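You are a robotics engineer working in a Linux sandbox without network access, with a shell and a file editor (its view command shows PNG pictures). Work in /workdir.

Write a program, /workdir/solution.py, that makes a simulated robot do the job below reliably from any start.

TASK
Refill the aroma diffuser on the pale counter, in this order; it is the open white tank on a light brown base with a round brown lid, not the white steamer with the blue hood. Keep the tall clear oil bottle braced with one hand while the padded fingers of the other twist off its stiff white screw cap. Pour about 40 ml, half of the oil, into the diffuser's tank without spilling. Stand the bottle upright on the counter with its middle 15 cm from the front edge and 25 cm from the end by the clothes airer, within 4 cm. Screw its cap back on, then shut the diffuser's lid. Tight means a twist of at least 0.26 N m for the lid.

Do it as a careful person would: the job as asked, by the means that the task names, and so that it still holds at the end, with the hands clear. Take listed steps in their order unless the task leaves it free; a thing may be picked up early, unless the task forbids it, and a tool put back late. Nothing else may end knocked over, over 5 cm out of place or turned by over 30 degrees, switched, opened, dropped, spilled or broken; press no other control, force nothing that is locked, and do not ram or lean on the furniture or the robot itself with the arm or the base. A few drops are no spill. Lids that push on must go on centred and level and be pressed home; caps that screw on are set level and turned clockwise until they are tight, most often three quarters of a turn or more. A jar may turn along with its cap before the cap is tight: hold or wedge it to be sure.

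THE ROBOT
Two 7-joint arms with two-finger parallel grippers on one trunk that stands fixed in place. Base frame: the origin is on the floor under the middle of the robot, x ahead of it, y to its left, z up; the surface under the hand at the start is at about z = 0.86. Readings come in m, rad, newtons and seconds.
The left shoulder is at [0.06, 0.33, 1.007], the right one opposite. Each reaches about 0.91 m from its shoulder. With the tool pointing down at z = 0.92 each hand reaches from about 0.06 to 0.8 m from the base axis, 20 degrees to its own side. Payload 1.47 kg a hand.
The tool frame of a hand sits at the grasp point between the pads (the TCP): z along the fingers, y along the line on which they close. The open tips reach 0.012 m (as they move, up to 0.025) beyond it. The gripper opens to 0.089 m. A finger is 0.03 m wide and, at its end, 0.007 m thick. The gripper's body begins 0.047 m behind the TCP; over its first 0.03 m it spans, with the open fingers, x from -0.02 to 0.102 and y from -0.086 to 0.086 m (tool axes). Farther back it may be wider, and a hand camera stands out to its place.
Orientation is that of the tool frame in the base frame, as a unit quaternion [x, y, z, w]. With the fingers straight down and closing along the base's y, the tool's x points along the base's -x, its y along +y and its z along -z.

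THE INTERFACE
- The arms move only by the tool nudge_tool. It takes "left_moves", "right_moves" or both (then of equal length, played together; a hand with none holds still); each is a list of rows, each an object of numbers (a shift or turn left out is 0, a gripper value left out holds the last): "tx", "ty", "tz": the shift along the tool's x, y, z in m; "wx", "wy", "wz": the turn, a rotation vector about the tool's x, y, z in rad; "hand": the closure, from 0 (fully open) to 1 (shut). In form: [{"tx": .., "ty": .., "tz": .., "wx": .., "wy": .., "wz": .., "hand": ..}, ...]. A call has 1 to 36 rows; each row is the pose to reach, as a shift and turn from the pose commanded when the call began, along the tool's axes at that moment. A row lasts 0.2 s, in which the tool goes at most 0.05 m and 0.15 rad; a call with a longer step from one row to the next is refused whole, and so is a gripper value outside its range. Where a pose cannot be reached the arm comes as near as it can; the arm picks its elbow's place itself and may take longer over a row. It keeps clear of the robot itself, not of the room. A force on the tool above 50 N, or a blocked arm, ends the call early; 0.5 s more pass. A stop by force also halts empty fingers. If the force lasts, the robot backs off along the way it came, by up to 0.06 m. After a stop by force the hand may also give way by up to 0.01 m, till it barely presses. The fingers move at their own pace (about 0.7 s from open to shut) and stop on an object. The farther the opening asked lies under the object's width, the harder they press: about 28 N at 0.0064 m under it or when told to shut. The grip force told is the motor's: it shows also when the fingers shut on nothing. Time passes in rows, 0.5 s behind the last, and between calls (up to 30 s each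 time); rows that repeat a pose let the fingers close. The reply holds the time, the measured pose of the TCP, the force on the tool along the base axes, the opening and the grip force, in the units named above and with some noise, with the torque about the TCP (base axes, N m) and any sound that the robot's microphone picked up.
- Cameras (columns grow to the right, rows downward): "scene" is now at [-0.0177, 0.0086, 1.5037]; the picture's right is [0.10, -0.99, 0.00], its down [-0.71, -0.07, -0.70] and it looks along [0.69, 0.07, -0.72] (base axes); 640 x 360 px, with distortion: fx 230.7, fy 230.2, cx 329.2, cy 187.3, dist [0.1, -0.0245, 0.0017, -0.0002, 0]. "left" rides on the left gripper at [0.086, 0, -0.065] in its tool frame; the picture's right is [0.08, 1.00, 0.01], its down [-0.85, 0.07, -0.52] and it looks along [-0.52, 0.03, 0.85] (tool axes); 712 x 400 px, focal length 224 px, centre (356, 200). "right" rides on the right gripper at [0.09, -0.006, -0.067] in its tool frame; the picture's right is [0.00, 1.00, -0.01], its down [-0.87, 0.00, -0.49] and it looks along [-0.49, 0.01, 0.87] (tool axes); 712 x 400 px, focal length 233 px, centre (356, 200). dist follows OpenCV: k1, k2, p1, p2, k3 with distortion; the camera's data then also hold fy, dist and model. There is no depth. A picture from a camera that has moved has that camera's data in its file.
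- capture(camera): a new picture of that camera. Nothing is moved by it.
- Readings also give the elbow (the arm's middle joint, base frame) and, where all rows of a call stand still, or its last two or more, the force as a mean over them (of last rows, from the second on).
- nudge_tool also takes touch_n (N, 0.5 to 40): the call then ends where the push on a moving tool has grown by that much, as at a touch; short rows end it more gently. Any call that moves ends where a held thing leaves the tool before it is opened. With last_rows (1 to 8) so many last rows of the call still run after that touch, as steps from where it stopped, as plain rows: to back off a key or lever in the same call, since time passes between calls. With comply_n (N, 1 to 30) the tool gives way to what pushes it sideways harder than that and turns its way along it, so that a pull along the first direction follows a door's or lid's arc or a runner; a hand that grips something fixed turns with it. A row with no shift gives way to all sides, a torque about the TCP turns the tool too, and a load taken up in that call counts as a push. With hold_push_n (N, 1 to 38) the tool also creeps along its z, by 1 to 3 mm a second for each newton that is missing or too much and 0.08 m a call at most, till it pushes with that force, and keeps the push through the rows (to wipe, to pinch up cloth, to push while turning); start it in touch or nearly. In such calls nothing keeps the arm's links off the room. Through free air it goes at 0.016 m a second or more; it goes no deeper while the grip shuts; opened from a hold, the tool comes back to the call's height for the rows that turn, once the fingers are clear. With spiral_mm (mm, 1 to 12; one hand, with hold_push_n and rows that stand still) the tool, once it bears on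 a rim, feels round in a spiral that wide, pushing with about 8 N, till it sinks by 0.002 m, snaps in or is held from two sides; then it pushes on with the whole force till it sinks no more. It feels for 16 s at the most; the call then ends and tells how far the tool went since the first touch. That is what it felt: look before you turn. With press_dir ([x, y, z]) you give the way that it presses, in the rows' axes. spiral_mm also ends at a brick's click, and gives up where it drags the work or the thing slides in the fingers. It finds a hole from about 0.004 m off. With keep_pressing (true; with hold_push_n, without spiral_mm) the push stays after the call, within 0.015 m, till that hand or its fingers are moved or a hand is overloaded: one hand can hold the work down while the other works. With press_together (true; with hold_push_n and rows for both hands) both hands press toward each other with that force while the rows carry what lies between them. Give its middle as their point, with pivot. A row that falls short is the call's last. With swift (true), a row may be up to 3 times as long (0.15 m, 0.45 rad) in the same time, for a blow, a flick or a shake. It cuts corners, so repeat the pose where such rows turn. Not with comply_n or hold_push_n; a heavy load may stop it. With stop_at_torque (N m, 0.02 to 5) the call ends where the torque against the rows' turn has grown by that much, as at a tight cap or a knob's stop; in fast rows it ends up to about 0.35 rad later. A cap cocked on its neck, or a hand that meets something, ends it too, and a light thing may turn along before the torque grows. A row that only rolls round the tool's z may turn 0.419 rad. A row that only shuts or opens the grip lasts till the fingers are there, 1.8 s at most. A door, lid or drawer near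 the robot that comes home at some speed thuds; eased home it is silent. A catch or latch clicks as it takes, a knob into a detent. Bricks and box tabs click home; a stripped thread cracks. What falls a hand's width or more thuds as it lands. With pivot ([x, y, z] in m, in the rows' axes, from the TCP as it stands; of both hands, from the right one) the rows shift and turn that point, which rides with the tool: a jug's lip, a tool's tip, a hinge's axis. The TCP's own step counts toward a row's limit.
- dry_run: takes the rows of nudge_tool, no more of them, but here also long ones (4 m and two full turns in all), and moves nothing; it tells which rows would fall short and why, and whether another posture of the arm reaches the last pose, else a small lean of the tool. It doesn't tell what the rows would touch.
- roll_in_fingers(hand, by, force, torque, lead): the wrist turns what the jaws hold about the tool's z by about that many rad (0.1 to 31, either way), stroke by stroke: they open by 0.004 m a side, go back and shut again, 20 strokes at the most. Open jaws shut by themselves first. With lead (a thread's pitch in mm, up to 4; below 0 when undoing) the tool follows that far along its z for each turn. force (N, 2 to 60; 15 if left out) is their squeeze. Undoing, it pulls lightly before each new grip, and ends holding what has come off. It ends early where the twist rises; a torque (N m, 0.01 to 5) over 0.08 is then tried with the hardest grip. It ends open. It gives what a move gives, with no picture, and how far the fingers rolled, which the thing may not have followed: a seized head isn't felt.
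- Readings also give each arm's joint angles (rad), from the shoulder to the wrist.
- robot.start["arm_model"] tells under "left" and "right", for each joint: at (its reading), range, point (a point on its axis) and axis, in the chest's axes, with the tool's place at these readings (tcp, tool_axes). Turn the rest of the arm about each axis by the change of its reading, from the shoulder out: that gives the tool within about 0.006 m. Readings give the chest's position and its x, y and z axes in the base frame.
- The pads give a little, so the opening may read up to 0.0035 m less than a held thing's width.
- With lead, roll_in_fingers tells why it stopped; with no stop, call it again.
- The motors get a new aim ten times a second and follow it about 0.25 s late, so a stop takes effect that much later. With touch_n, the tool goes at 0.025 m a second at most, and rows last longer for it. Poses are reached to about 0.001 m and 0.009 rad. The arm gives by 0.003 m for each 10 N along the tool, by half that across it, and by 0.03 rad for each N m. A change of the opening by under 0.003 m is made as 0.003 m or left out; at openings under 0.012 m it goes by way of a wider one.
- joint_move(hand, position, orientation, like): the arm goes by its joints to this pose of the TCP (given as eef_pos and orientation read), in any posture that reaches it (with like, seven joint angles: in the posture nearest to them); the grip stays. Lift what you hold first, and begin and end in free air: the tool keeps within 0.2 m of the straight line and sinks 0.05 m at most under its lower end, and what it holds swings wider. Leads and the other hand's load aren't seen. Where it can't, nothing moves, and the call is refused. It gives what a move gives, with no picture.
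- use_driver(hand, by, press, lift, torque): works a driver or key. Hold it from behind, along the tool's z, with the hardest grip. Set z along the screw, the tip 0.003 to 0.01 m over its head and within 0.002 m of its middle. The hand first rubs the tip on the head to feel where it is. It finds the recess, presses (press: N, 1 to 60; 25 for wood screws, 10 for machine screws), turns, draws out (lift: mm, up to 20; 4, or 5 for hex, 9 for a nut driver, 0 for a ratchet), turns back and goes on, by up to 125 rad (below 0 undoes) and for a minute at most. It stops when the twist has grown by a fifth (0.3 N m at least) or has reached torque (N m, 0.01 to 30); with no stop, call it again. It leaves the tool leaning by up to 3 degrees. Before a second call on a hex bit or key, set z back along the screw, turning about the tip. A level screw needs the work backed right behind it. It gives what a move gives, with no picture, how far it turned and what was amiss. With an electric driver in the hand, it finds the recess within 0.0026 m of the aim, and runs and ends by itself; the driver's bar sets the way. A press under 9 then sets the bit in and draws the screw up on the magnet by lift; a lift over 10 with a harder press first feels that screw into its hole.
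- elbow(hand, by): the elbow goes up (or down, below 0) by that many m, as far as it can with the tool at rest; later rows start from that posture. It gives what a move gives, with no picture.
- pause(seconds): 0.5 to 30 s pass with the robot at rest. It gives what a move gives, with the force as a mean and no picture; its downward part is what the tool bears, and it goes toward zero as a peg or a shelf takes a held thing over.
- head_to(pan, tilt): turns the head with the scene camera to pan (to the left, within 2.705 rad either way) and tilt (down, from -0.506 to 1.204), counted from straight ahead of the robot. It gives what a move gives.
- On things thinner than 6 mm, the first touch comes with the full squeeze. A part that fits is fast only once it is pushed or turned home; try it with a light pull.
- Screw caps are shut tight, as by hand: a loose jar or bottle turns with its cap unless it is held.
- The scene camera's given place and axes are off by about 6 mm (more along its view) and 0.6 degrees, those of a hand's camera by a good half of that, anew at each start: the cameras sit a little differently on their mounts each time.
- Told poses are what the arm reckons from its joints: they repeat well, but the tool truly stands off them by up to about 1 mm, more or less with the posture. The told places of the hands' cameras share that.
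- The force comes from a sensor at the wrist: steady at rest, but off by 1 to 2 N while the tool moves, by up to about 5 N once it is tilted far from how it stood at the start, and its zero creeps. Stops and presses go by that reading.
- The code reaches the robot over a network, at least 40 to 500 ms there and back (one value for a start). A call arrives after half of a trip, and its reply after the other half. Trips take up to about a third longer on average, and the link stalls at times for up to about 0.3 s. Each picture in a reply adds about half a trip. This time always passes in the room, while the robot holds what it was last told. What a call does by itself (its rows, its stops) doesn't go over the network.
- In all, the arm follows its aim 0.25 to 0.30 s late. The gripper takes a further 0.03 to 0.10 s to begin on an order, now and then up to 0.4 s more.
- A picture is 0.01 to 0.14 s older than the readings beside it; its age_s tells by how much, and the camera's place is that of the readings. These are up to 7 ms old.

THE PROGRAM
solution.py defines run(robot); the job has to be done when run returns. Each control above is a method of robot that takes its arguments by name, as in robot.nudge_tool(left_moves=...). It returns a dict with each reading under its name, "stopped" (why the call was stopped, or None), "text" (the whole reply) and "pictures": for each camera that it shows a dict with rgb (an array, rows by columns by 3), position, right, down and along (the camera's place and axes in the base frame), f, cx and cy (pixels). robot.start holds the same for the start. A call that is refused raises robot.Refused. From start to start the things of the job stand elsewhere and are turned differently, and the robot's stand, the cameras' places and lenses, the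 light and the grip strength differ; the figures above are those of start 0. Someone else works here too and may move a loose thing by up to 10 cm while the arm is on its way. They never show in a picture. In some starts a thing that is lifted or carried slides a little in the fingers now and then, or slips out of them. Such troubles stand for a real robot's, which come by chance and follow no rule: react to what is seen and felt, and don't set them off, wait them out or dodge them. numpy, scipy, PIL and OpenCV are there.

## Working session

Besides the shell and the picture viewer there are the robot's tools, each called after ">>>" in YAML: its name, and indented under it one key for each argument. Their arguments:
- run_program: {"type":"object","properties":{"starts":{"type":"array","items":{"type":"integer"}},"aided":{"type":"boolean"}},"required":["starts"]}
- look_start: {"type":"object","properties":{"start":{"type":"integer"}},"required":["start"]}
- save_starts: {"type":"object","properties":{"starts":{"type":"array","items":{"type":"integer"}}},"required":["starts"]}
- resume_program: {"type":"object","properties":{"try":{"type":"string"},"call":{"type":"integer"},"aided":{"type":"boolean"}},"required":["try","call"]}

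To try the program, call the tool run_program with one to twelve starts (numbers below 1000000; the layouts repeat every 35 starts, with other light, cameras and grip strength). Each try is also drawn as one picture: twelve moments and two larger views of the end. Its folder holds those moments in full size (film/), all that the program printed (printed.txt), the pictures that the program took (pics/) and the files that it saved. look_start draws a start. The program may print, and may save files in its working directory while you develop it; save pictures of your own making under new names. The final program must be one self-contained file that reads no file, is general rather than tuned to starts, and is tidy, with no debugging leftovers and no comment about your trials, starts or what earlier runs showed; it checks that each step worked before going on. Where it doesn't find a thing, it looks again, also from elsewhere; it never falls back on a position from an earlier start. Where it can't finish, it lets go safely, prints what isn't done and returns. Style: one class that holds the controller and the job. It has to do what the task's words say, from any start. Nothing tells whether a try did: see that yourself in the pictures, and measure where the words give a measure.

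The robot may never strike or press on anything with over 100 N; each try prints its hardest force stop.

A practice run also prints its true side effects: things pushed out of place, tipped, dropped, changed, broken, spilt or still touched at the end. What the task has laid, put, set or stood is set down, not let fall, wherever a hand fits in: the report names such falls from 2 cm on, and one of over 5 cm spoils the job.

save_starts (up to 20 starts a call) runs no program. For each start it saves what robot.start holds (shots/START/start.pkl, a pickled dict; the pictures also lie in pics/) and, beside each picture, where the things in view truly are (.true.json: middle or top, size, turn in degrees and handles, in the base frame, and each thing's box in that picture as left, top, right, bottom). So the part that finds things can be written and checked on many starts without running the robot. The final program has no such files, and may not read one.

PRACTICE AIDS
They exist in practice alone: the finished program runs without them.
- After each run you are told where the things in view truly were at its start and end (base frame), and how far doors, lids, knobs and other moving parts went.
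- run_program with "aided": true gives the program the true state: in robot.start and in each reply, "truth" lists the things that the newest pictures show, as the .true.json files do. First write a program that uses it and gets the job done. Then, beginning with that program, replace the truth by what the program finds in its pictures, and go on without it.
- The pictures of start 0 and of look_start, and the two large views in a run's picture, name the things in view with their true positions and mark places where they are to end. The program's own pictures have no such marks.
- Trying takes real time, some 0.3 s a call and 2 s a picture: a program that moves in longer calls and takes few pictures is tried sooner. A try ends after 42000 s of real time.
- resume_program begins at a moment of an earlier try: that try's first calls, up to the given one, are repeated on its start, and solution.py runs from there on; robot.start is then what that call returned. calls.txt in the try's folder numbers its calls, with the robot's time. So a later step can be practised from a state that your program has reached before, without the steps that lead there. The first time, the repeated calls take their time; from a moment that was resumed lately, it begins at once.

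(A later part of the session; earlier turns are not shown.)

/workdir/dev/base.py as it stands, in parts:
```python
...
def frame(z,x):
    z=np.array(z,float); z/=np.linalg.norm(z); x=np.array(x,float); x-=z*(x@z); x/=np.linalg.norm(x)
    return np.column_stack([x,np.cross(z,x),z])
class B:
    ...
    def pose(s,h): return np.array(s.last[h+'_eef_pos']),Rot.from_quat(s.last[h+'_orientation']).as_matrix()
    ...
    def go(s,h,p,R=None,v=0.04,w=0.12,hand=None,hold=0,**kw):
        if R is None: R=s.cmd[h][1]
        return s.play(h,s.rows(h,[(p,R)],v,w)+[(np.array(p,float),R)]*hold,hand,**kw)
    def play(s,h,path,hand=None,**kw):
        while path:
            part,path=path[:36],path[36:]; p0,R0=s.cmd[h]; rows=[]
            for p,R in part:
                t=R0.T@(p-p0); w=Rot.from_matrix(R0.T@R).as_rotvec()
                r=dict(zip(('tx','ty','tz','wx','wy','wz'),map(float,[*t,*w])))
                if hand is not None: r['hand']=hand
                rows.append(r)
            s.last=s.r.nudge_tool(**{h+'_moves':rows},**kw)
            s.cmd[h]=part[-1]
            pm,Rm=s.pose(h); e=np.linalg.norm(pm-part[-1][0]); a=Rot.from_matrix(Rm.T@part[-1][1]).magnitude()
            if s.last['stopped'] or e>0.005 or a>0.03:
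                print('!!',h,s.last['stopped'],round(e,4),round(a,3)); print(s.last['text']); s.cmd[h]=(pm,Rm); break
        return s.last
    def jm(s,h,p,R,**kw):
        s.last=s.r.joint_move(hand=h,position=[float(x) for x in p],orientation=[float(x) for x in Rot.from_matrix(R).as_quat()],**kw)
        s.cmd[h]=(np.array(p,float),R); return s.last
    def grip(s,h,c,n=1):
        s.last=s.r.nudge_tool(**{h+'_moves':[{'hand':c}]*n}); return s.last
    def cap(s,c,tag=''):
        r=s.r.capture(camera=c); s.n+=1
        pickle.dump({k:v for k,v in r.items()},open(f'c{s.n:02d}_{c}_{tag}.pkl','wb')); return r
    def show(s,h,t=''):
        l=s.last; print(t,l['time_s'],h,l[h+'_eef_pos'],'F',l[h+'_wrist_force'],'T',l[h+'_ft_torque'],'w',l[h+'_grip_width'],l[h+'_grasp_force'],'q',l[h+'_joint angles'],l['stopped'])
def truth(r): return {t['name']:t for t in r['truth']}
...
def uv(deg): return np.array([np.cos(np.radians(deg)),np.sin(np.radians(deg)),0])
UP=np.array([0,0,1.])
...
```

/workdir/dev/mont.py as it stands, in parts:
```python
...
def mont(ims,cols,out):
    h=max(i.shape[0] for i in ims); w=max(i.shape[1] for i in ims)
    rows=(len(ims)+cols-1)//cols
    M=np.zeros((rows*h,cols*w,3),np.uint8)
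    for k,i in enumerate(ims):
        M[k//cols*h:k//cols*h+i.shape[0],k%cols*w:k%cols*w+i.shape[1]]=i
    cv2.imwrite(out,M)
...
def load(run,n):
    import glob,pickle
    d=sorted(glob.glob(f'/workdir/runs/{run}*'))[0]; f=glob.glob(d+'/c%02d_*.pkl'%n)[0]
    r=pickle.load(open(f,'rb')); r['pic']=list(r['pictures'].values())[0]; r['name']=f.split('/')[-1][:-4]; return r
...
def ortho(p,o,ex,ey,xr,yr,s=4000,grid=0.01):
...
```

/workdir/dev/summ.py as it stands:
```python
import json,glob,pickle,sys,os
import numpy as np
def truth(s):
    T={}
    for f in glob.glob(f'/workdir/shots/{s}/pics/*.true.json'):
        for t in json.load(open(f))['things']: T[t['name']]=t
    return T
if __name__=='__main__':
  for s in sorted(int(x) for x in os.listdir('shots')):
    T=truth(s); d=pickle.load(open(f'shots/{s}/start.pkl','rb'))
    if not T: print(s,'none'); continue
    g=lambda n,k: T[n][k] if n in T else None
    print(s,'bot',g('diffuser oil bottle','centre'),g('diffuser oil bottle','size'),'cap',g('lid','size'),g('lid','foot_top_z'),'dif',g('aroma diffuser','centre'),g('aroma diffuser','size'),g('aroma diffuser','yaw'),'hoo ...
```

```bash
cd /workdir; cat >> dev/base.py <<'E'
def extra(r): return [l for l in r['text'].split('\n') if not l.startswith(('left_','right_','time','chest','head','left joints','right joints'))]
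def tr(b,names,c='scene'):
    T=truth(b.cap(c))
    for n in names:
        t=T.get(n); print('   ',n,t and {k:t[k] for k in('centre','yaw','tilt','now') if k in t})
    return T
E
cat > dev/e4.py <<'E'
def run(robot):
    import time; t0=time.time()
    b=B(robot); T=truth(robot.start); BT='diffuser oil bottle'
    bot=np.array(T[BT]['centre']); z0=T[BT]['foot_top_z'][0]; H=T['aroma diffuser hood']; dif=np.array(T['aroma diffuser']['centre'])
    a=(T[BT]['yaw']+125)%90-125; z=uv(a); R=frame(z,UP)
    b.go('right',[0.3,-0.3,1.25])
    g=bot.copy(); g[2]=z0+0.08
    b.jm('left',g-z*0.12+[0,0,0.08],R,like=[0.4,0.2,-0.05,2.4,1.9,1.35,-2.65]); b.show('left'); b.cap('left')
    b.go('left',g-z*0.08); b.cap('left'); b.show('left')
    b.go('left',g,v=0.015); b.show('left'); b.cap('left')
    for c in(0.17,0.22,0.27,1.0): b.grip('left',c,1); b.show('left',c); b.cap('left')
    Rr=frame([0,0,-1],[-1,0,0])
    c=np.array(tr(b,['lid',BT])['lid']['centre']); off=np.array([0.005,0.0,0]) if a>-80 else np.array([0.003,0.004,0])
    b.go('right',c+off+[0,0,0.06],Rr); b.cap('right')
    b.go('right',c+off+[0,0,0.007],v=0.01)
    b.grip('right',1.0,3); b.show('right'); b.show('left'); tr(b,['lid',BT],'right')
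    r=b.last=robot.roll_in_fingers(hand='right',by=-12,force=60,lead=-3,torque=2.0); print(extra(r)); b.cmd['right']=b.pose('right'); b.show('right'); b.show('left'); b.cap('left')
    T=tr(b,['lid',BT],'right'); p=b.cmd['right'][0]
    b.go('right',p+[0,0,0.04],v=0.008); b.show('right'); T=tr(b,['lid',BT],'right'); b.cap('left')
    e=np.array(T[BT]['centre'])-T['lid']['centre']; e[2]=0; p=p+e+(np.array([0,0.003,0]) if a>-80 else 0)
    b.go('right',p+[0,0,0.025],v=0.008)
    r=b.go('right',p-[0,0,0.012],v=0.002,touch_n=3); print(extra(r)); b.show('right'); tr(b,['lid',BT],'right')
    r=b.last=robot.nudge_tool(right_moves=[{}]*10,hold_push_n=8,spiral_mm=5); print(extra(r)); b.show('right'); tr(b,['lid',BT],'right')
    r=b.last=robot.roll_in_fingers(hand='right',by=12,force=60,lead=3,torque=0.4); print(extra(r)); b.cmd['right']=b.pose('right'); b.show('right'); b.show('left'); tr(b,['lid',BT],'right')
    b.grip('right',1.0,3); b.show('right')
    r=b.last=robot.nudge_tool(right_moves=[{'wz':0.02*k} for k in range(1,20)],stop_at_torque=0.45); print(extra(r)); b.show('right'); b.show('left'); tr(b,['lid',BT],'right');b.cmd['right']=b.pose('right')
    b.grip('right',0.3); b.go('right',b.cmd['right'][0]+[0,0,0.08]); b.go('right',[0.3,-0.3,1.25],Rr)
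    b.grip('left',0.0); b.go('left',g-z*0.09); b.go('left',g-z*0.09+[0,0,0.22],hand=1.0); tr(b,['lid',BT])
    print('real',time.time()-t0)
    pv=np.array(H['pivot']); o=pv-dif; o[2]=0; o/=np.linalg.norm(o); ax=np.cross(UP,o)
    s=ax if ax@uv(-45)>0 else -ax
    def tip(th,r,h):
        t=np.radians(th); return pv+r*(-o*np.cos(t)+UP*np.sin(t))+h*(o*np.sin(t)+UP*np.cos(t))
    zt=s*np.cos(0.7)-UP*np.sin(0.7); Rl=frame(zt,UP)
    P=lambda th,h=0.025: tip(th,0.105,h)-zt*0.015
    b.go('left',P(100,0.04)+[0,0,0.08],Rl); b.show('left'); b.cap('left'); b.go('left',P(100,0.04),v=0.015); b.show('left')
    for th in range(90,-11,-10):
        r=b.go('left',P(th),v=0.005,hold=2,touch_n=12); b.show('left',th); print(extra(r)); tr(b,['aroma diffuser hood','aroma diffuser'],'left')
    b.go('left',b.cmd['left'][0]+[0,0,0.08]); tr(b,['aroma diffuser hood','aroma diffuser'],'left'); b.cap('scene')
    print('real',time.time()-t0)
E
sed -i "s/print(s.last\['text'\]); s.cmd/s.cmd/" dev/base.py; cat dev/base.py dev/e4.py > solution.py
```

```text
(no output)
```

>>> run_program:
  starts: [2,6]
  aided: true

```text
start 2: the program ran to its end; ended at 161 s after 72 calls; force stops 0; side effects: none; picture: runs/006_start2/film.png
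truly, at the start (base frame, m): diffuser oil bottle middle [0.481, 0.069, 0.976], turned -76.0 degrees; aroma diffuser middle [0.681, 0.145, 0.927], turned -63.0 degrees; grooming counter middle [0.677, -0.951, 0.852], turned 97.0 degrees; aroma diffuser hood middle [0.755, 0.183, 1.04], turned to 95.0 degrees (shut 0.0, open 95.0); lid middle [0.481, 0.069, 1.071], turned -76.0 degrees; face steamer hood middle [0.643, -0.17, 1.04], turned to -0.0 degrees (shut 0.0, open 95.0); face steamer switch middle [0.575, -0.186, 0.895], slid to 0.0 (shut 0.0, open 0.014); nail polish bottle middle [0.393, -0.31, 0.905], turned -118.0 degrees; face steamer middle [0.643, -0.17, 0.927], turned -83.0 degrees; aroma diffuser switch middle [0.623, 0.107, 0.895], slid to 0.0 (shut 0.0, open 0.014)
truly, at the end (base frame, m): diffuser oil bottle middle [0.48, 0.067, 0.976], turned -77.0 degrees; aroma diffuser middle [0.706, 0.17, 0.927], turned -67.0 degrees; grooming counter middle [0.677, -0.951, 0.852], turned 97.0 degrees; aroma diffuser hood middle [0.706, 0.17, 1.008], turned to -0.0 degrees (shut 0.0, open 95.0); lid middle [0.48, 0.067, 1.071], turned 90.0 degrees; aroma diffuser switch middle [0.646, 0.136, 0.895], slid to 0.0 (shut 0.0, open 0.014); white hand cream pump bottle pump middle [0.691, 0.329, 1.037], slid to -0.0 (shut 0.0, open 0.014); aroma diffuser plug middle [0.855, 0.118, 1.039], turned -83.0 degrees; hand cream pump bottle middle [0.697, 0.328, 0.94], turned -98.0 degrees; aroma diffuser cord middle [0.836, 0.164, 0.906]; comb middle [0.499, 0.275, 0.871], turned -174.0 degrees; face steamer hood middle [0.643, -0.17, 1.04], turned to -0.0 degrees (shut 0.0, open 95.0); face steamer middle [0.643, -0.17, 0.927], turned -83.0 degrees; nail polish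 bottle middle [0.393, -0.31, 0.905], turned -118.0 degrees; face steamer plug middle [0.886, -0.14, 1.039], turned -83.0 degrees; face steamer switch middle [0.575, -0.186, 0.895], slid to 0.0 (shut 0.0, open 0.014)
truly, parts that move: aroma diffuser hood turns from 0 (shut) to 95 (open) degrees: 95 at the start, -0 to 95 on the way, -0 at the end; face steamer hood turns from 0 (shut) to 95 (open) degrees: -0 at the start, -0 to -0 on the way, -0 at the end; face steamer switch slides from 0 (shut) to 14 (open) mm: 0 at the start, 0 to 0 on the way, 0 at the end; aroma diffuser switch slides from 0 (shut) to 14 (open) mm: 0 at the start, 0 to 0 on the way, 0 at the end; white hand cream pump bottle pump slides from 0 (shut) to 14 (open) mm: -0 at the start, -0 to -0 on the way, -0 at the end
 1.573, 1.016, 1.065, -1.55] None
['heard: thud']
    aroma diffuser hood {'centre': [0.719, 0.176, 1.02], 'now': 4.6}
    aroma diffuser {'centre': [0.706, 0.172, 0.935], 'yaw': -70.0, 'tilt': 8}
!! left None 0.0053 0.004
50 148.5 left [0.6841, 0.1612, 1.0868] F [-0.7, -2.2, 0.3] T [0.27, -0.06, 0.18] w 0.0 22.8 q [0.253, 0.264, -0.23, 1.63, 0.998, 1.028, -1.525] None
['heard: thud']
    aroma diffuser hood {'centre': [0.706, 0.17, 1.008], 'now': -0.0}
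    aroma diffuser {'centre': [0.706, 0.17, 0.927], 'yaw': -67.0, 'tilt': 0}
40 150.3 left [0.6685, 0.1522, 1.0821] F [-0.4, -1.8, 0.6] T [0.26, -0.02, 0.16] w 0.0 22.4 q [0.274, 0.211, -0.218, 1.71, 0.998, 0.986, -1.534] None
[]
    aroma diffuser hood {'centre': [0.706, 0.17, 1.008], 'now': -0.0}
    aroma diffuser {'centre': [0.706, 0.17, 0.927], 'yaw': -67.0, 'tilt': 0}
30 152.2 left [0.6557, 0.1457, 1.0693] F [-0.8, -2.1, 0.6] T [0.28, -0.06, 0.21] w 0.0 22.5 q [0.288, 0.178, -0.208, 1.785, 1.014, 0.941, -1.56] None
[]
    aroma diffuser hood {'centre': [0.706, 0.17, 1.008], 'now': -0.0}
    aroma diffuser {'centre': [0.706, 0.17, 0.927], 'yaw': -67.0, 'tilt': 0}
20 154.1 left [0.6464, 0.14, 1.0545] F [-0.4, -2.2, 0.3] T [0.28, -0.03, 0.18] w 0.0 22.5 q [0.297, 0.159, -0.195, 1.847, 1.037, 0.901, -1.592] None
[]
    aroma diffuser hood {'centre': [0.706, 0.17, 1.008], 'now': -0.0}
    aroma diffuser {'centre': [0.706, 0.17, 0.927], 'yaw': -67.0, 'tilt': 0}
10 156.0 left [0.6376, 0.1365, 1.038] F [-0.4, -2.0, 0.5] T [0.28, -0.02, 0.16] w 0.0 22.8 q [0.304, 0.147, -0.185, 1.904, 1.065, 0.864, -1.63] None
[]
    aroma diffuser hood {'centre': [0.706, 0.17, 1.008], 'now': -0.0}
    aroma diffuser {'centre': [0.706, 0.17, 0.927], 'yaw': -67.0, 'tilt': 0}
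0 157.9 left [0.6324, 0.1334, 1.0199] F [-0.6, -2.1, 0.4] T [0.26, -0.04, 0.19] w 0.0 21.9 q [0.307, 0.15, -0.175, 1.944, 1.1, 0.833, -1.674] None
[]
    aroma diffuser hood {'centre': [0.706, 0.17, 1.008], 'now': -0.0}
    aroma diffuser {'centre': [0.706, 0.17, 0.927], 'yaw': -67.0, 'tilt': 0}
-10 159.8 left [0.6298, 0.1328, 1.0014] F [-0.3, -2.1, 0.5] T [0.26, 0.0, 0.16] w 0.0 22.8 q [0.305, 0.164, -0.166, 1.974, 1.138, 0.808, -1.723] None
[]
    aroma diffuser hood {'centre': [0.706, 0.17, 1.008], 'now': -0.0}
    aroma diffuser {'centre': [0.706, 0.17, 0.927], 'yaw': -67.0, 'tilt': 0}
    aroma diffuser hood {'centre': [0.706, 0.17, 1.008], 'now': -0.0}
    aroma diffuser {'centre': [0.706, 0.17, 0.927], 'yaw': -67.0, 'tilt': 0}
real 399.8135726451874

start 6: the program ran to its end; ended at 142 s after 72 calls; force stops 0; side effects: none; picture: runs/006_start6/film.png
truly, at the start (base frame, m): diffuser oil bottle middle [0.469, -0.111, 0.968], turned 97.0 degrees; aroma diffuser middle [0.699, 0.023, 0.919], turned 160.0 degrees; grooming counter middle [0.509, -1.058, 0.844], turned 90.0 degrees; aroma diffuser hood middle [0.67, -0.056, 1.032], turned to 95.0 degrees (shut 0.0, open 95.0); lid middle [0.469, -0.111, 1.063], turned 97.0 degrees; face steamer hood middle [0.569, -0.278, 1.032], turned to -0.0 degrees (shut 0.0, open 95.0); face steamer switch middle [0.5, -0.286, 0.888], slid to 0.0 (shut 0.0, open 0.014); face steamer middle [0.569, -0.278, 0.919], turned -90.0 degrees; nail polish bottle middle [0.297, -0.41, 0.898], turned -126.0 degrees
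truly, at the end (base frame, m): diffuser oil bottle middle [0.469, -0.113, 0.968], turned 97.0 degrees; aroma diffuser middle [0.687, -0.008, 0.919], turned 163.0 degrees; grooming counter middle [0.509, -1.058, 0.844], turned 90.0 degrees; aroma diffuser hood middle [0.687, -0.007, 1.001], turned to -0.0 degrees (shut 0.0, open 95.0); white hand cream pump bottle pump middle [0.698, 0.209, 1.029], slid to -0.0 (shut 0.0, open 0.014); aroma diffuser plug middle [0.814, -0.018, 1.032], turned -90.0 degrees; hand cream pump bottle middle [0.703, 0.212, 0.933], turned -60.0 degrees; aroma diffuser cord middle [0.755, -0.077, 0.907]; lid middle [0.469, -0.113, 1.063], turned -172.0 degrees; face steamer hood middle [0.569, -0.278, 1.032], turned to -0.0 degrees (shut 0.0, open 95.0); face steamer plug middle [0.814, -0.278, 1.032], turned -90.0 degrees; comb middle [0.447, 0.258, 0.864], turned 169.0 degrees; nail polish bottle middle [0.297, -0.41, 0.898], turned -126.0 degrees; face steamer cord middle [0.75, -0.272, 0.896]; face steamer switch middle [0.5, -0.286, 0.888], slid to 0.0 (shut 0.0, open 0.014); face steamer middle [0.569, -0.278, 0.919], turned -90.0 degrees
truly, parts that move: aroma diffuser hood turns from 0 (shut) to 95 (open) degrees: 95 at the start, -0 to 95 on the way, -0 at the end; face steamer hood turns from 0 (shut) to 95 (open) degrees: -0 at the start, -0 to -0 on the way, -0 at the end; face steamer switch slides from 0 (shut) to 14 (open) mm: 0 at the start, 0 to 0 on the way, 0 at the end; white hand cream pump bottle pump slides from 0 (shut) to 14 (open) mm: -0 at the start, -0 to -0 on the way, -0 at the end
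 aroma diffuser hood {'centre': [0.691, 0.001, 1.029], 'now': 35.0}
    aroma diffuser {'centre': [0.699, 0.023, 0.919], 'yaw': 160.0, 'tilt': 0}
!! left None 0.0138 0.027
50 128.7 left [0.6813, 0.0138, 1.0723] F [-0.3, 0.8, -1.2] T [-0.02, -0.15, 0.06] w 0.0 22.2 q [0.698, 0.262, -0.248, 1.831, -0.159, 0.199, 0.271] None
['heard: thud']
    aroma diffuser hood {'centre': [0.687, -0.007, 1.001], 'now': 0.1}
    aroma diffuser {'centre': [0.687, -0.008, 0.919], 'yaw': 163.0, 'tilt': 0}
40 130.8 left [0.6908, 0.0343, 1.0739] F [-0.4, 0.0, -0.9] T [-0.04, -0.14, 0.04] w 0.0 22.5 q [0.623, 0.255, -0.199, 1.834, -0.089, 0.194, 0.173] None
[]
    aroma diffuser hood {'centre': [0.687, -0.007, 1.001], 'now': -0.0}
    aroma diffuser {'centre': [0.687, -0.008, 0.919], 'yaw': 163.0, 'tilt': 0}
30 132.7 left [0.6955, 0.0477, 1.0618] F [-0.3, -0.3, -1.1] T [-0.02, -0.14, 0.07] w 0.0 22.7 q [0.576, 0.262, -0.169, 1.862, -0.049, 0.157, 0.117] None
[]
    aroma diffuser hood {'centre': [0.687, -0.007, 1.001], 'now': -0.0}
    aroma diffuser {'centre': [0.687, -0.008, 0.919], 'yaw': 163.0, 'tilt': 0}
20 134.6 left [0.6998, 0.0584, 1.0467] F [-0.2, 0.0, -1.0] T [-0.04, -0.12, 0.04] w 0.0 22.6 q [0.531, 0.278, -0.138, 1.887, -0.014, 0.115, 0.068] None
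[]
    aroma diffuser hood {'centre': [0.687, -0.007, 1.001], 'now': -0.0}
    aroma diffuser {'centre': [0.687, -0.008, 0.919], 'yaw': 163.0, 'tilt': 0}
10 136.5 left [0.7024, 0.0666, 1.0304] F [-0.4, -0.1, -1.0] T [-0.03, -0.15, 0.06] w 0.0 22.8 q [0.49, 0.295, -0.105, 1.911, 0.014, 0.073, 0.03] None
[]
    aroma diffuser hood {'centre': [0.687, -0.007, 1.001], 'now': -0.0}
    aroma diffuser {'centre': [0.687, -0.008, 0.919], 'yaw': 163.0, 'tilt': 0}
0 138.5 left [0.7041, 0.0721, 1.0126] F [-0.4, 0.0, -1.0] T [-0.04, -0.16, 0.05] w 0.0 22.8 q [0.457, 0.318, -0.077, 1.932, 0.03, 0.026, 0.005] None
[]
    aroma diffuser hood {'centre': [0.687, -0.007, 1.001], 'now': -0.0}
    aroma diffuser {'centre': [0.687, -0.008, 0.919], 'yaw': 163.0, 'tilt': 0}
-10 140.4 left [0.7053, 0.0747, 0.9943] F [-0.4, -0.1, -0.7] T [-0.03, -0.11, 0.05] w 0.0 22.3 q [0.433, 0.347, -0.056, 1.948, 0.038, -0.019, -0.009] None
[]
    aroma diffuser hood {'centre': [0.687, -0.007, 1.001], 'now': -0.0}
    aroma diffuser {'centre': [0.687, -0.008, 0.919], 'yaw': 163.0, 'tilt': 0}
    aroma diffuser hood {'centre': [0.687, -0.007, 1.001], 'now': -0.0}
    aroma diffuser {'centre': [0.687, -0.008, 0.919], 'yaw': 163.0, 'tilt': 0}
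real 339.05445432662964
```

```bash
cd /workdir; for d in $(ls -d runs/* | tail -2); do ls -l --time-style=+%T $d/c01*; cat $d/printed.txt | sed "s/ q \[[^]]*\]//; s/'centre': //; s/diffuser oil //; s/aroma diffuser/dif/; s/'//g" | grep -v '^\[\]'; done
```

```text
-rw-r--r-- 1 agent agent 857526 08:16:31 runs/006_start2/c01_left_.pkl
 4.7 left [0.4526, 0.1862, 1.0288] F [-0.8, -3.2, 0.4] T [0.09, -0.03, 0.25] w 0.0887 0.1 None
 6.0 left [0.4615, 0.1465, 0.9487] F [-0.7, -3.2, 0.1] T [0.06, -0.04, 0.23] w 0.0887 0.0 None
 7.9 left [0.4815, 0.0693, 0.9488] F [-0.8, -3.4, 0.0] T [0.04, -0.05, 0.26] w 0.0887 0.1 None
0.17 8.9 left [0.4812, 0.0692, 0.9487] F [-1.3, -3.3, 0.3] T [0.06, -0.05, 0.3] w 0.0745 1.2 None
0.22 10.7 left [0.4812, 0.0694, 0.9488] F [-0.5, -3.7, 0.0] T [0.04, -0.04, 0.26] w 0.0712 2.8 None
0.27 11.5 left [0.4812, 0.0696, 0.9489] F [-0.8, -3.0, 0.4] T [0.07, -0.03, 0.28] w 0.0685 11.1 None
1.0 12.6 left [0.4806, 0.0689, 0.9491] F [-1.3, -3.4, 0.2] T [0.04, -0.03, 0.28] w 0.0655 26.2 None
    lid {[0.482, 0.067, 1.071], yaw: -76.0, tilt: 0}
    bottle {[0.482, 0.067, 0.976], yaw: -76.0, tilt: 0}
 19.2 right [0.4868, 0.0663, 1.0786] F [-0.7, -0.6, -0.2] T [0.02, -0.11, 0.01] w 0.0367 27.9 None
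 19.2 left [0.4809, 0.0686, 0.9491] F [-1.1, -3.2, 0.3] T [0.04, -0.04, 0.27] w 0.0655 25.6 None
    lid {[0.482, 0.067, 1.071], yaw: -76.0, tilt: 0}
    bottle {[0.481, 0.067, 0.976], yaw: -76.0, tilt: 0}
[fingers rolled: -6.632, strokes: 3, stopped: it has come off its thread and is still held]
 53.1 right [0.4832, 0.0655, 1.0876] F [-0.2, 0.0, -0.4] T [0.01, -0.01, 0.02] w 0.0367 27.9 it has come off its thread and is still held
 53.1 left [0.4809, 0.0689, 0.9492] F [-1.0, -3.6, 0.1] T [0.07, -0.03, 0.28] w 0.0648 23.5 it has come off its thread and is still held
    lid {[0.482, 0.066, 1.079], yaw: -56.0, tilt: 0}
    bottle {[0.482, 0.067, 0.976], yaw: -76.0, tilt: 0}
 55.0 right [0.4831, 0.0657, 1.1273] F [-0.4, 0.1, -0.6] T [-0.03, -0.06, 0.02] w 0.0367 27.7 None
    lid {[0.482, 0.066, 1.119], yaw: -56.0, tilt: 0}
    bottle {[0.482, 0.067, 0.976], yaw: -76.0, tilt: 0}
!! right stopped in row 6 (right hand): the force on the tool changed by as much as was asked; the commanded pose now lies on the rows line, as far along as the tool got 0.0309 0.0
["stopped in row 6 (right hand): the force on the tool changed by as much as was asked; the commanded pose now lies on the rows line, as far along as the tool got"]
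 58.0 right [0.483, 0.0702, 1.1065] F [-0.5, 0.6, 0.3] T [-0.09, -0.11, 0.01] w 0.0367 27.9 stopped in row 6 (right hand): the force on the tool changed by as much as was asked; the commanded pose now lies on the rows line, as far along as the tool got
    lid {[0.482, 0.07, 1.098], yaw: -56.0, tilt: 0}
    bottle {[0.482, 0.067, 0.976], yaw: -76.0, tilt: 0}
[the right tool went since the first touch: [0.0003, 0.0056, 0.0009]]
 75.3 right [0.4829, 0.0757, 1.1076] F [-0.4, -4.7, 7.4] T [-0.3, -0.02, -0.01] w 0.0367 28.2 None
    lid {[0.482, 0.076, 1.099], yaw: -57.0, tilt: 1}
    bottle {[0.482, 0.07, 0.976], yaw: -75.0, tilt: 1}
[fingers rolled: 9.913, strokes: 5, stopped: the twist at the wrist rose to the torque asked for]
 118.0 right [0.4836, 0.0695, 1.1049] F [-0.2, 0.7, -0.3] T [-0.1, -0.03, 0.02] w 0.0555 0.0 the twist at the wrist rose to the torque asked for
 118.0 left [0.4809, 0.0692, 0.9492] F [-0.9, -3.6, 0.8] T [0.13, -0.02, 0.24] w 0.0645 23.2 the twist at the wrist rose to the torque asked for
    lid {[0.482, 0.07, 1.071], yaw: 94.0, tilt: 1}
    bottle {[0.481, 0.068, 0.976], yaw: -75.0, tilt: 1}
 119.7 right [0.4835, 0.0697, 1.1051] F [-0.2, 0.7, -0.4] T [-0.06, -0.01, 0.02] w 0.0375 27.0 None
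[stopped in row 4 (right hand): the torque grew by the amount asked; the commanded pose is now the measured one]
 120.9 right [0.4834, 0.0697, 1.1051] F [0.2, 0.8, -0.5] T [-0.05, 0.0, -0.11] w 0.0375 27.3 stopped in row 4 (right hand): the torque grew by the amount asked; the commanded pose is now the measured one
 120.9 left [0.4808, 0.0693, 0.9491] F [-0.9, -3.6, 0.5] T [0.12, -0.09, 0.39] w 0.0645 23.2 stopped in row 4 (right hand): the torque grew by the amount asked; the commanded pose is now the measured one
    lid {[0.482, 0.069, 1.071], yaw: 92.0, tilt: 1}
    bottle {[0.481, 0.068, 0.976], yaw: -76.0, tilt: 1}
!! right None 0.0161 0.008
    lid {[0.48, 0.067, 1.071], yaw: 90.0, tilt: 0}
    bottle {[0.48, 0.067, 0.976], yaw: -77.0, tilt: 0}
real 339.7844045162201
 135.5 left [0.78, 0.2025, 1.1703] F [-0.7, -2.4, 0.5] T [0.32, -0.05, 0.22] w 0.0 22.9 None
!! left None 0.0052 0.019
 137.5 left [0.7795, 0.202, 1.0936] F [1.1, -1.6, 3.7] T [0.25, -0.09, 0.21] w 0.0 22.5 None
!! left None 0.0077 0.012
90 139.9 left [0.7488, 0.1872, 1.1061] F [3.8, -5.9, 10.5] T [0.14, -0.14, 0.27] w 0.0 22.6 None
    dif hood {[0.736, 0.173, 1.046], now: 73.6}
    dif {[0.681, 0.145, 0.927], yaw: -63.0, tilt: 0}
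!! left None 0.0068 0.013
80 141.8 left [0.7308, 0.1807, 1.1087] F [3.6, -8.0, 16.7] T [-0.04, -0.11, 0.19] w 0.0 23.5 None
    dif hood {[0.725, 0.169, 1.047], now: 62.3}
    dif {[0.68, 0.146, 0.927], yaw: -63.0, tilt: 1}
!! left None 0.0063 0.01
70 143.7 left [0.7134, 0.171, 1.1068] F [0.2, -11.8, 21.7] T [-0.15, -0.17, 0.23] w 0.0 21.9 None
    dif hood {[0.714, 0.163, 1.044], now: 50.3}
    dif {[0.681, 0.145, 0.927], yaw: -63.0, tilt: 0}
!! left None 0.0192 0.037
60 145.6 left [0.6981, 0.1738, 1.0804] F [-4.4, -3.3, 3.8] T [0.18, -0.01, 0.17] w 0.0 23.1 None
[heard: thud]
    dif hood {[0.719, 0.176, 1.02], now: 4.6}
    dif {[0.706, 0.172, 0.935], yaw: -70.0, tilt: 8}
!! left None 0.0053 0.004
50 148.5 left [0.6841, 0.1612, 1.0868] F [-0.7, -2.2, 0.3] T [0.27, -0.06, 0.18] w 0.0 22.8 None
[heard: thud]
    dif hood {[0.706, 0.17, 1.008], now: -0.0}
    dif {[0.706, 0.17, 0.927], yaw: -67.0, tilt: 0}
40 150.3 left [0.6685, 0.1522, 1.0821] F [-0.4, -1.8, 0.6] T [0.26, -0.02, 0.16] w 0.0 22.4 None
    dif hood {[0.706, 0.17, 1.008], now: -0.0}
    dif {[0.706, 0.17, 0.927], yaw: -67.0, tilt: 0}
30 152.2 left [0.6557, 0.1457, 1.0693] F [-0.8, -2.1, 0.6] T [0.28, -0.06, 0.21] w 0.0 22.5 None
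    dif hood {[0.706, 0.17, 1.008], now: -0.0}
    dif {[0.706, 0.17, 0.927], yaw: -67.0, tilt: 0}
20 154.1 left [0.6464, 0.14, 1.0545] F [-0.4, -2.2, 0.3] T [0.28, -0.03, 0.18] w 0.0 22.5 None
    dif hood {[0.706, 0.17, 1.008], now: -0.0}
    dif {[0.706, 0.17, 0.927], yaw: -67.0, tilt: 0}
10 156.0 left [0.6376, 0.1365, 1.038] F [-0.4, -2.0, 0.5] T [0.28, -0.02, 0.16] w 0.0 22.8 None
    dif hood {[0.706, 0.17, 1.008], now: -0.0}
    dif {[0.706, 0.17, 0.927], yaw: -67.0, tilt: 0}
0 157.9 left [0.6324, 0.1334, 1.0199] F [-0.6, -2.1, 0.4] T [0.26, -0.04, 0.19] w 0.0 21.9 None
    dif hood {[0.706, 0.17, 1.008], now: -0.0}
    dif {[0.706, 0.17, 0.927], yaw: -67.0, tilt: 0}
-10 159.8 left [0.6298, 0.1328, 1.0014] F [-0.3, -2.1, 0.5] T [0.26, 0.0, 0.16] w 0.0 22.8 None
    dif hood {[0.706, 0.17, 1.008], now: -0.0}
    dif {[0.706, 0.17, 0.927], yaw: -67.0, tilt: 0}
    dif hood {[0.706, 0.17, 1.008], now: -0.0}
    dif {[0.706, 0.17, 0.927], yaw: -67.0, tilt: 0}
real 399.8135726451874
-rw-r--r-- 1 agent agent 857548 08:16:31 runs/006_start6/c01_left_.pkl
 5.3 left [0.4547, 0.0089, 1.022] F [-0.7, 0.0, -0.4] T [-0.01, -0.06, 0.08] w 0.0888 0.0 None
 6.6 left [0.4589, -0.0316, 0.942] F [-0.5, 0.2, -0.7] T [-0.04, -0.06, 0.05] w 0.0888 0.0 None
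 8.5 left [0.4691, -0.1117, 0.9419] F [-0.5, 0.4, -0.5] T [-0.02, -0.06, 0.06] w 0.0888 0.1 None
0.17 9.6 left [0.4691, -0.1115, 0.9422] F [-0.7, 0.5, -0.4] T [-0.04, -0.05, 0.05] w 0.0744 0.7 None
0.22 10.7 left [0.4692, -0.1113, 0.9423] F [-0.5, 0.7, -0.3] T [-0.05, -0.08, 0.06] w 0.0713 4.6 None
0.27 11.8 left [0.4691, -0.1108, 0.9422] F [-0.6, 0.8, -0.1] T [-0.01, -0.03, 0.03] w 0.0689 11.2 None
1.0 12.9 left [0.4691, -0.1105, 0.9422] F [-0.3, 0.5, -0.5] T [-0.03, -0.06, 0.02] w 0.066 26.3 None
    lid {[0.469, -0.112, 1.063], yaw: 97.0, tilt: 0}
    bottle {[0.469, -0.112, 0.968], yaw: 97.0, tilt: 0}
 20.4 right [0.4728, -0.1096, 1.0711] F [0.1, -2.8, 2.1] T [-0.09, -0.02, 0.01] w 0.0372 28.0 None
 20.4 left [0.4697, -0.1092, 0.9425] F [-1.3, 3.5, 0.3] T [-0.27, -0.05, 0.07] w 0.066 26.4 None
    lid {[0.47, -0.11, 1.063], yaw: 97.0, tilt: 1}
    bottle {[0.47, -0.111, 0.968], yaw: 97.0, tilt: 1}
[fingers rolled: -6.283, strokes: 3, stopped: it has come off its thread and is still held]
 53.6 right [0.4692, -0.1109, 1.0801] F [0.0, 0.2, -0.4] T [-0.03, 0.0, -0.01] w 0.0372 28.0 it has come off its thread and is still held
 53.6 left [0.4697, -0.1107, 0.9422] F [-0.5, 0.4, -0.7] T [-0.05, -0.05, 0.05] w 0.0653 24.3 it has come off its thread and is still held
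    lid {[0.469, -0.112, 1.072], yaw: 97.0, tilt: 1}
    bottle {[0.47, -0.113, 0.968], yaw: 97.0, tilt: 0}
 55.6 right [0.4688, -0.1112, 1.1199] F [0.3, -0.1, -0.1] T [0.01, 0.04, -0.01] w 0.0372 27.7 None
    lid {[0.469, -0.112, 1.112], yaw: 97.0, tilt: 1}
    bottle {[0.47, -0.113, 0.968], yaw: 97.0, tilt: 0}
!! right stopped in row 18 (right hand): the force on the tool changed by as much as was asked; the commanded pose now lies on the rows line, as far along as the tool got 0.0064 0.004
["stopped in row 18 (right hand): the force on the tool changed by as much as was asked; the commanded pose now lies on the rows line, as far along as the tool got"]
 61.1 right [0.4698, -0.1124, 1.0745] F [-0.2, 0.3, 0.1] T [-0.01, 0.01, -0.02] w 0.0372 28.3 stopped in row 18 (right hand): the force on the tool changed by as much as was asked; the commanded pose now lies on the rows line, as far along as the tool got
    lid {[0.47, -0.113, 1.066], yaw: 97.0, tilt: 0}
    bottle {[0.47, -0.113, 0.968], yaw: 97.0, tilt: 0}
[the right tool went since the first touch: [-0.0039, 0.0008, 0.0003]]
 78.4 right [0.466, -0.1113, 1.0749] F [4.6, -4.2, 8.3] T [-0.26, -0.11, 0.02] w 0.0372 27.8 None
    lid {[0.466, -0.112, 1.067], yaw: 97.0, tilt: 1}
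    bottle {[0.467, -0.113, 0.969], yaw: 98.0, tilt: 1}
[fingers rolled: 4.398, strokes: 3, stopped: the twist at the wrist rose to the torque asked for]
 98.2 right [0.4665, -0.1107, 1.0725] F [0.1, 0.4, -0.2] T [-0.07, 0.01, -0.01] w 0.0552 0.0 the twist at the wrist rose to the torque asked for
 98.2 left [0.4696, -0.1105, 0.9423] F [-0.7, 0.2, -0.8] T [-0.06, -0.07, 0.08] w 0.0648 23.1 the twist at the wrist rose to the torque asked for
    lid {[0.47, -0.112, 1.063], yaw: -169.0, tilt: 0}
    bottle {[0.47, -0.112, 0.968], yaw: 98.0, tilt: 0}
 100.5 right [0.4662, -0.1104, 1.0729] F [0.6, 0.8, -0.1] T [-0.03, -0.04, 0.0] w 0.0372 27.8 None
[stopped in row 4 (right hand): the torque grew by the amount asked; the commanded pose is now the measured one]
 101.7 right [0.4662, -0.1104, 1.0729] F [0.6, 1.0, 0.2] T [-0.02, -0.02, -0.13] w 0.0372 27.6 stopped in row 4 (right hand): the torque grew by the amount asked; the commanded pose is now the measured one
 101.7 left [0.4695, -0.1107, 0.9422] F [-1.4, 0.0, -0.6] T [-0.03, -0.09, 0.19] w 0.0648 23.8 stopped in row 4 (right hand): the torque grew by the amount asked; the commanded pose is now the measured one
    lid {[0.469, -0.113, 1.063], yaw: -171.0, tilt: 0}
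    bottle {[0.47, -0.113, 0.968], yaw: 97.0, tilt: 0}
    lid {[0.469, -0.113, 1.063], yaw: -172.0, tilt: 0}
    bottle {[0.469, -0.113, 0.968], yaw: 97.0, tilt: 0}
real 282.3693039417267
 116.4 left [0.6513, -0.0836, 1.1634] F [-0.8, -0.4, -1.3] T [0.0, -0.2, 0.11] w 0.0 22.4 None
 118.3 left [0.6504, -0.0838, 1.084] F [-0.2, -1.2, 0.1] T [-0.08, -0.13, 0.01] w 0.0 22.4 None
!! left None 0.0059 0.022
90 120.7 left [0.6614, -0.0535, 1.0971] F [-1.9, -1.7, 4.5] T [-0.03, -0.19, 0.1] w 0.0 22.3 None
    dif hood {[0.678, -0.036, 1.038], now: 74.3}
    dif {[0.699, 0.023, 0.919], yaw: 160.0, tilt: 0}
!! left None 0.0062 0.011
80 122.8 left [0.6698, -0.0295, 1.1003] F [1.1, -0.6, 8.6] T [-0.05, -0.28, 0.06] w 0.0 22.5 None
    dif hood {[0.683, -0.021, 1.038], now: 59.1}
    dif {[0.699, 0.023, 0.919], yaw: 160.0, tilt: 0}
70 124.7 left [0.6753, -0.0126, 1.099] F [3.9, 0.5, 11.3] T [-0.04, -0.39, 0.1] w 0.0 22.1 None
    dif hood {[0.687, -0.01, 1.035], now: 48.3}
    dif {[0.699, 0.023, 0.919], yaw: 160.0, tilt: 0}
!! left None 0.0055 0.012
60 126.6 left [0.6821, 0.0073, 1.0933] F [4.3, 2.4, 10.7] T [-0.01, -0.36, 0.15] w 0.0 23.1 None
    dif hood {[0.691, 0.001, 1.029], now: 35.0}
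    dif {[0.699, 0.023, 0.919], yaw: 160.0, tilt: 0}
!! left None 0.0138 0.027
50 128.7 left [0.6813, 0.0138, 1.0723] F [-0.3, 0.8, -1.2] T [-0.02, -0.15, 0.06] w 0.0 22.2 None
[heard: thud]
    dif hood {[0.687, -0.007, 1.001], now: 0.1}
    dif {[0.687, -0.008, 0.919], yaw: 163.0, tilt: 0}
40 130.8 left [0.6908, 0.0343, 1.0739] F [-0.4, 0.0, -0.9] T [-0.04, -0.14, 0.04] w 0.0 22.5 None
    dif hood {[0.687, -0.007, 1.001], now: -0.0}
    dif {[0.687, -0.008, 0.919], yaw: 163.0, tilt: 0}
30 132.7 left [0.6955, 0.0477, 1.0618] F [-0.3, -0.3, -1.1] T [-0.02, -0.14, 0.07] w 0.0 22.7 None
    dif hood {[0.687, -0.007, 1.001], now: -0.0}
    dif {[0.687, -0.008, 0.919], yaw: 163.0, tilt: 0}
20 134.6 left [0.6998, 0.0584, 1.0467] F [-0.2, 0.0, -1.0] T [-0.04, -0.12, 0.04] w 0.0 22.6 None
    dif hood {[0.687, -0.007, 1.001], now: -0.0}
    dif {[0.687, -0.008, 0.919], yaw: 163.0, tilt: 0}
10 136.5 left [0.7024, 0.0666, 1.0304] F [-0.4, -0.1, -1.0] T [-0.03, -0.15, 0.06] w 0.0 22.8 None
    dif hood {[0.687, -0.007, 1.001], now: -0.0}
    dif {[0.687, -0.008, 0.919], yaw: 163.0, tilt: 0}
0 138.5 left [0.7041, 0.0721, 1.0126] F [-0.4, 0.0, -1.0] T [-0.04, -0.16, 0.05] w 0.0 22.8 None
    dif hood {[0.687, -0.007, 1.001], now: -0.0}
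    dif {[0.687, -0.008, 0.919], yaw: 163.0, tilt: 0}
-10 140.4 left [0.7053, 0.0747, 0.9943] F [-0.4, -0.1, -0.7] T [-0.03, -0.11, 0.05] w 0.0 22.3 None
    dif hood {[0.687, -0.007, 1.001], now: -0.0}
    dif {[0.687, -0.008, 0.919], yaw: 163.0, tilt: 0}
    dif hood {[0.687, -0.007, 1.001], now: -0.0}
    dif {[0.687, -0.008, 0.919], yaw: 163.0, tilt: 0}
real 339.05445432662964
```

```bash
cd /workdir
python3 -c "
import sys; sys.path.insert(0,'dev')
from mont import *
from summ import *
from base import uv,UP
ims=[]
def V(p,T,side):
    d=np.array(T['aroma diffuser']['centre']); d[2]=T['aroma diffuser']['foot_top_z'][0]; o=uv(T['aroma diffuser']['yaw']+90); ax=np.cross(UP,o)
    if side==1: ims.append(ortho(p,d,o,UP,(-0.08,0.14),(-0.02,0.26),s=2200))
    if side==0: ims.append(ortho(p,d+o*0.056,ax,UP,(-0.11,0.11),(-0.02,0.26),s=2200))
    if side==2: ims.append(ortho(p,d+UP*0.115,o,ax,(-0.11,0.11),(-0.14,0.14),s=2200))
for s,c in((26,'right'),(4,'right'),(6,'right'),(11,'left'),(24,'left')):
    V(pickle.load(open(f'shots/{s}/start.pkl','rb'))['pictures'][c],truth(s),1)
V(load('003',7)['pic'],truth(0),0);V(load('003',17)['pic'],truth(0),0);V(load('003',17)['pic'],truth(0),2)
mont(ims,4,'view/a.jpg')
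"
```

```text
(no output)
```

View /workdir/view/a.jpg

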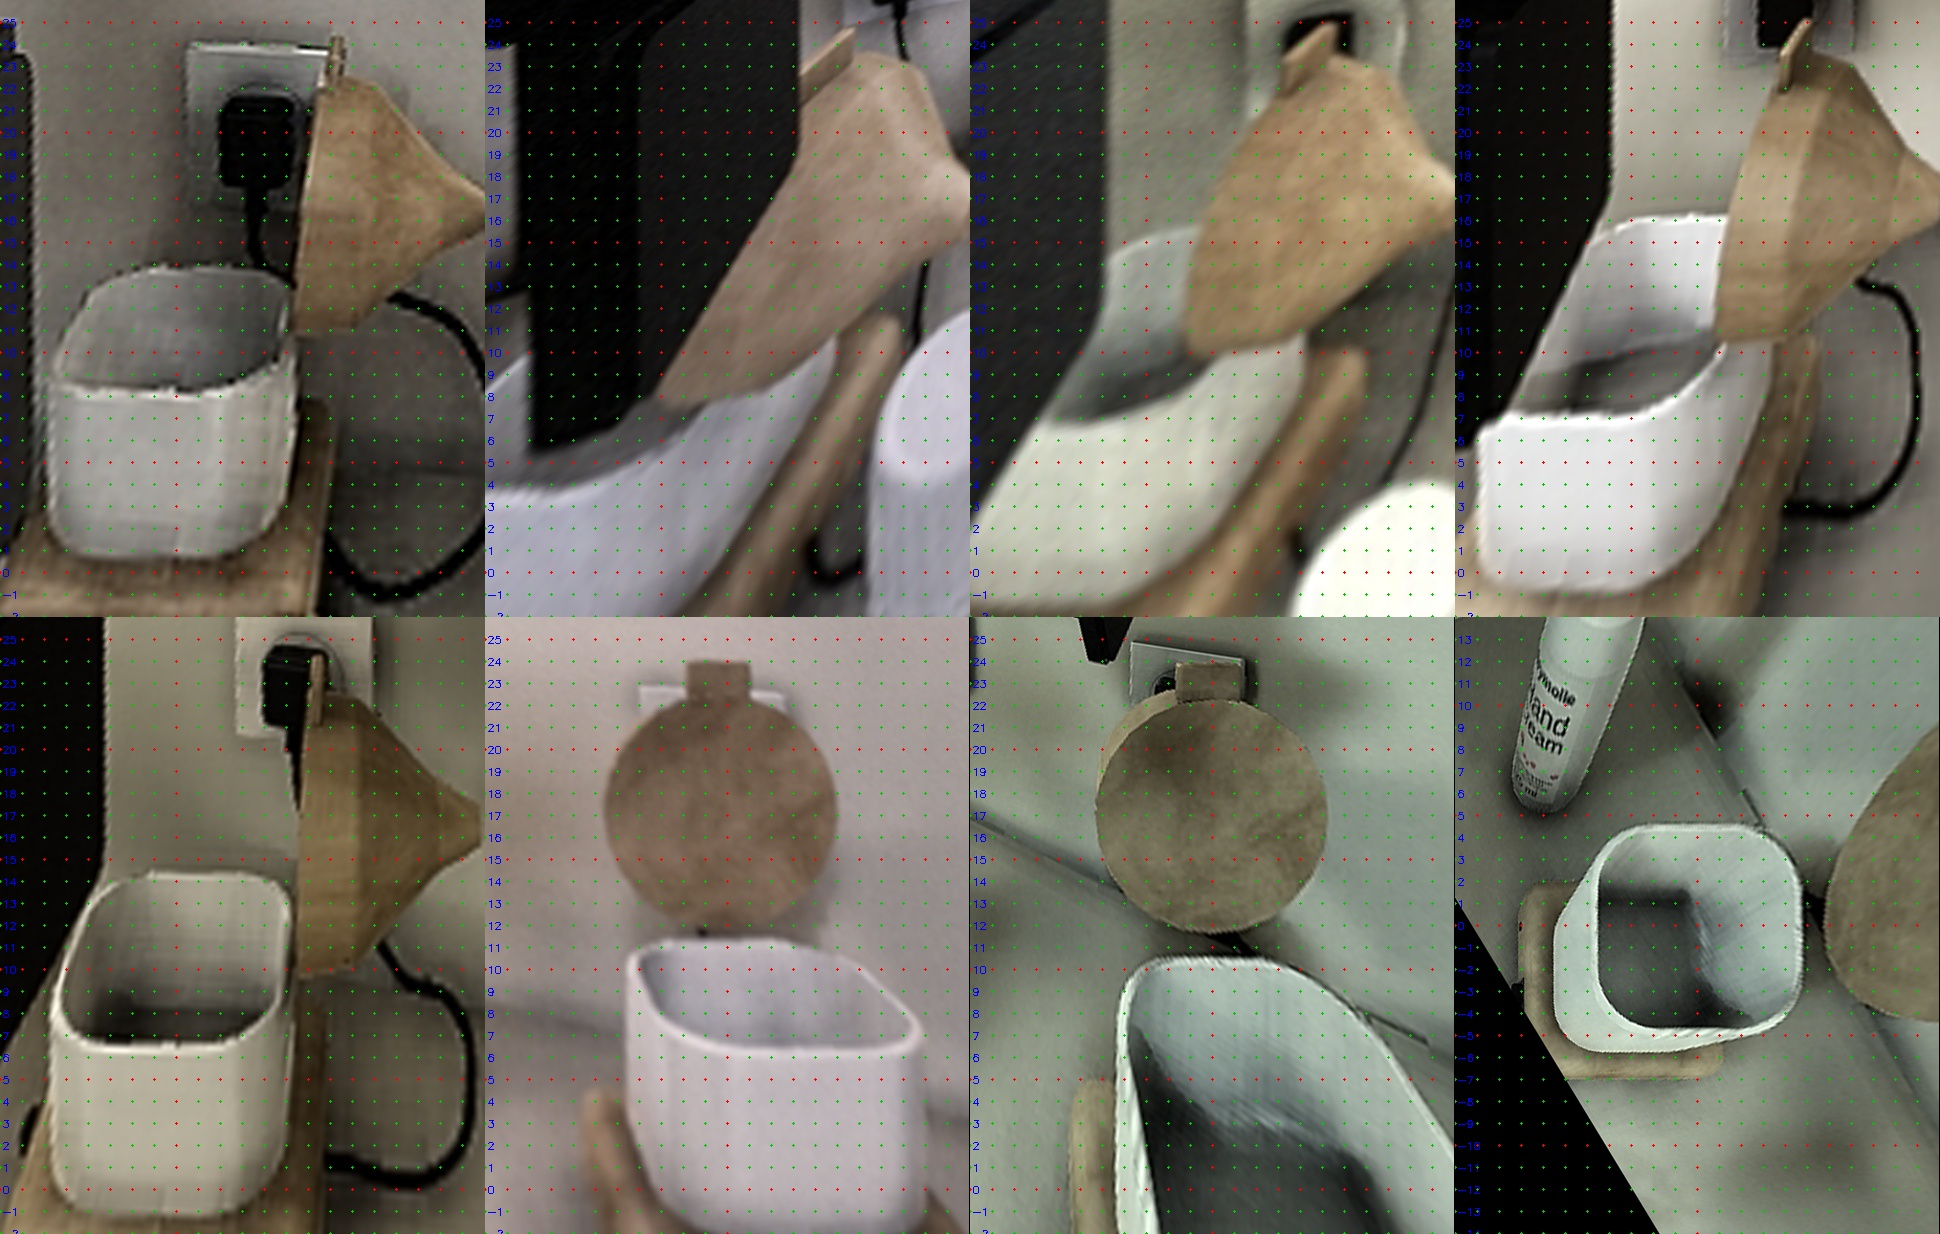

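```bash
cd /workdir
python3 -c "
import sys; sys.path.insert(0,'dev')
from mont import *
from summ import *
ims=[]
for s,c in((6,'scene'),(19,'scene'),(14,'left'),(30,'right'),(17,'left')):
    im=pickle.load(open(f'shots/{s}/start.pkl','rb'))['pictures'][c]['rgb']; im=im[:360,80:620]
    L=np.log(cv2.GaussianBlur(im.astype(np.float32),(0,0),0.8)+15)
    w=L[...,0]-L[...,2]; g=L[...,1]-(L[...,0]+L[...,2])/2; br=L.mean(2)>np.percentile(L.mean(2),60)
    w-=np.median(w[br]); g-=np.median(g[br])
    G=lambda m:cv2.cvtColor(np.clip(128+m,0,255).astype(np.uint8),cv2.COLOR_GRAY2BGR)
    ims+=[im[:,:,::-1],G(w*300),G(g*600)]
mont(ims,3,'view/a.jpg')
"
```

```text
(no output)
```

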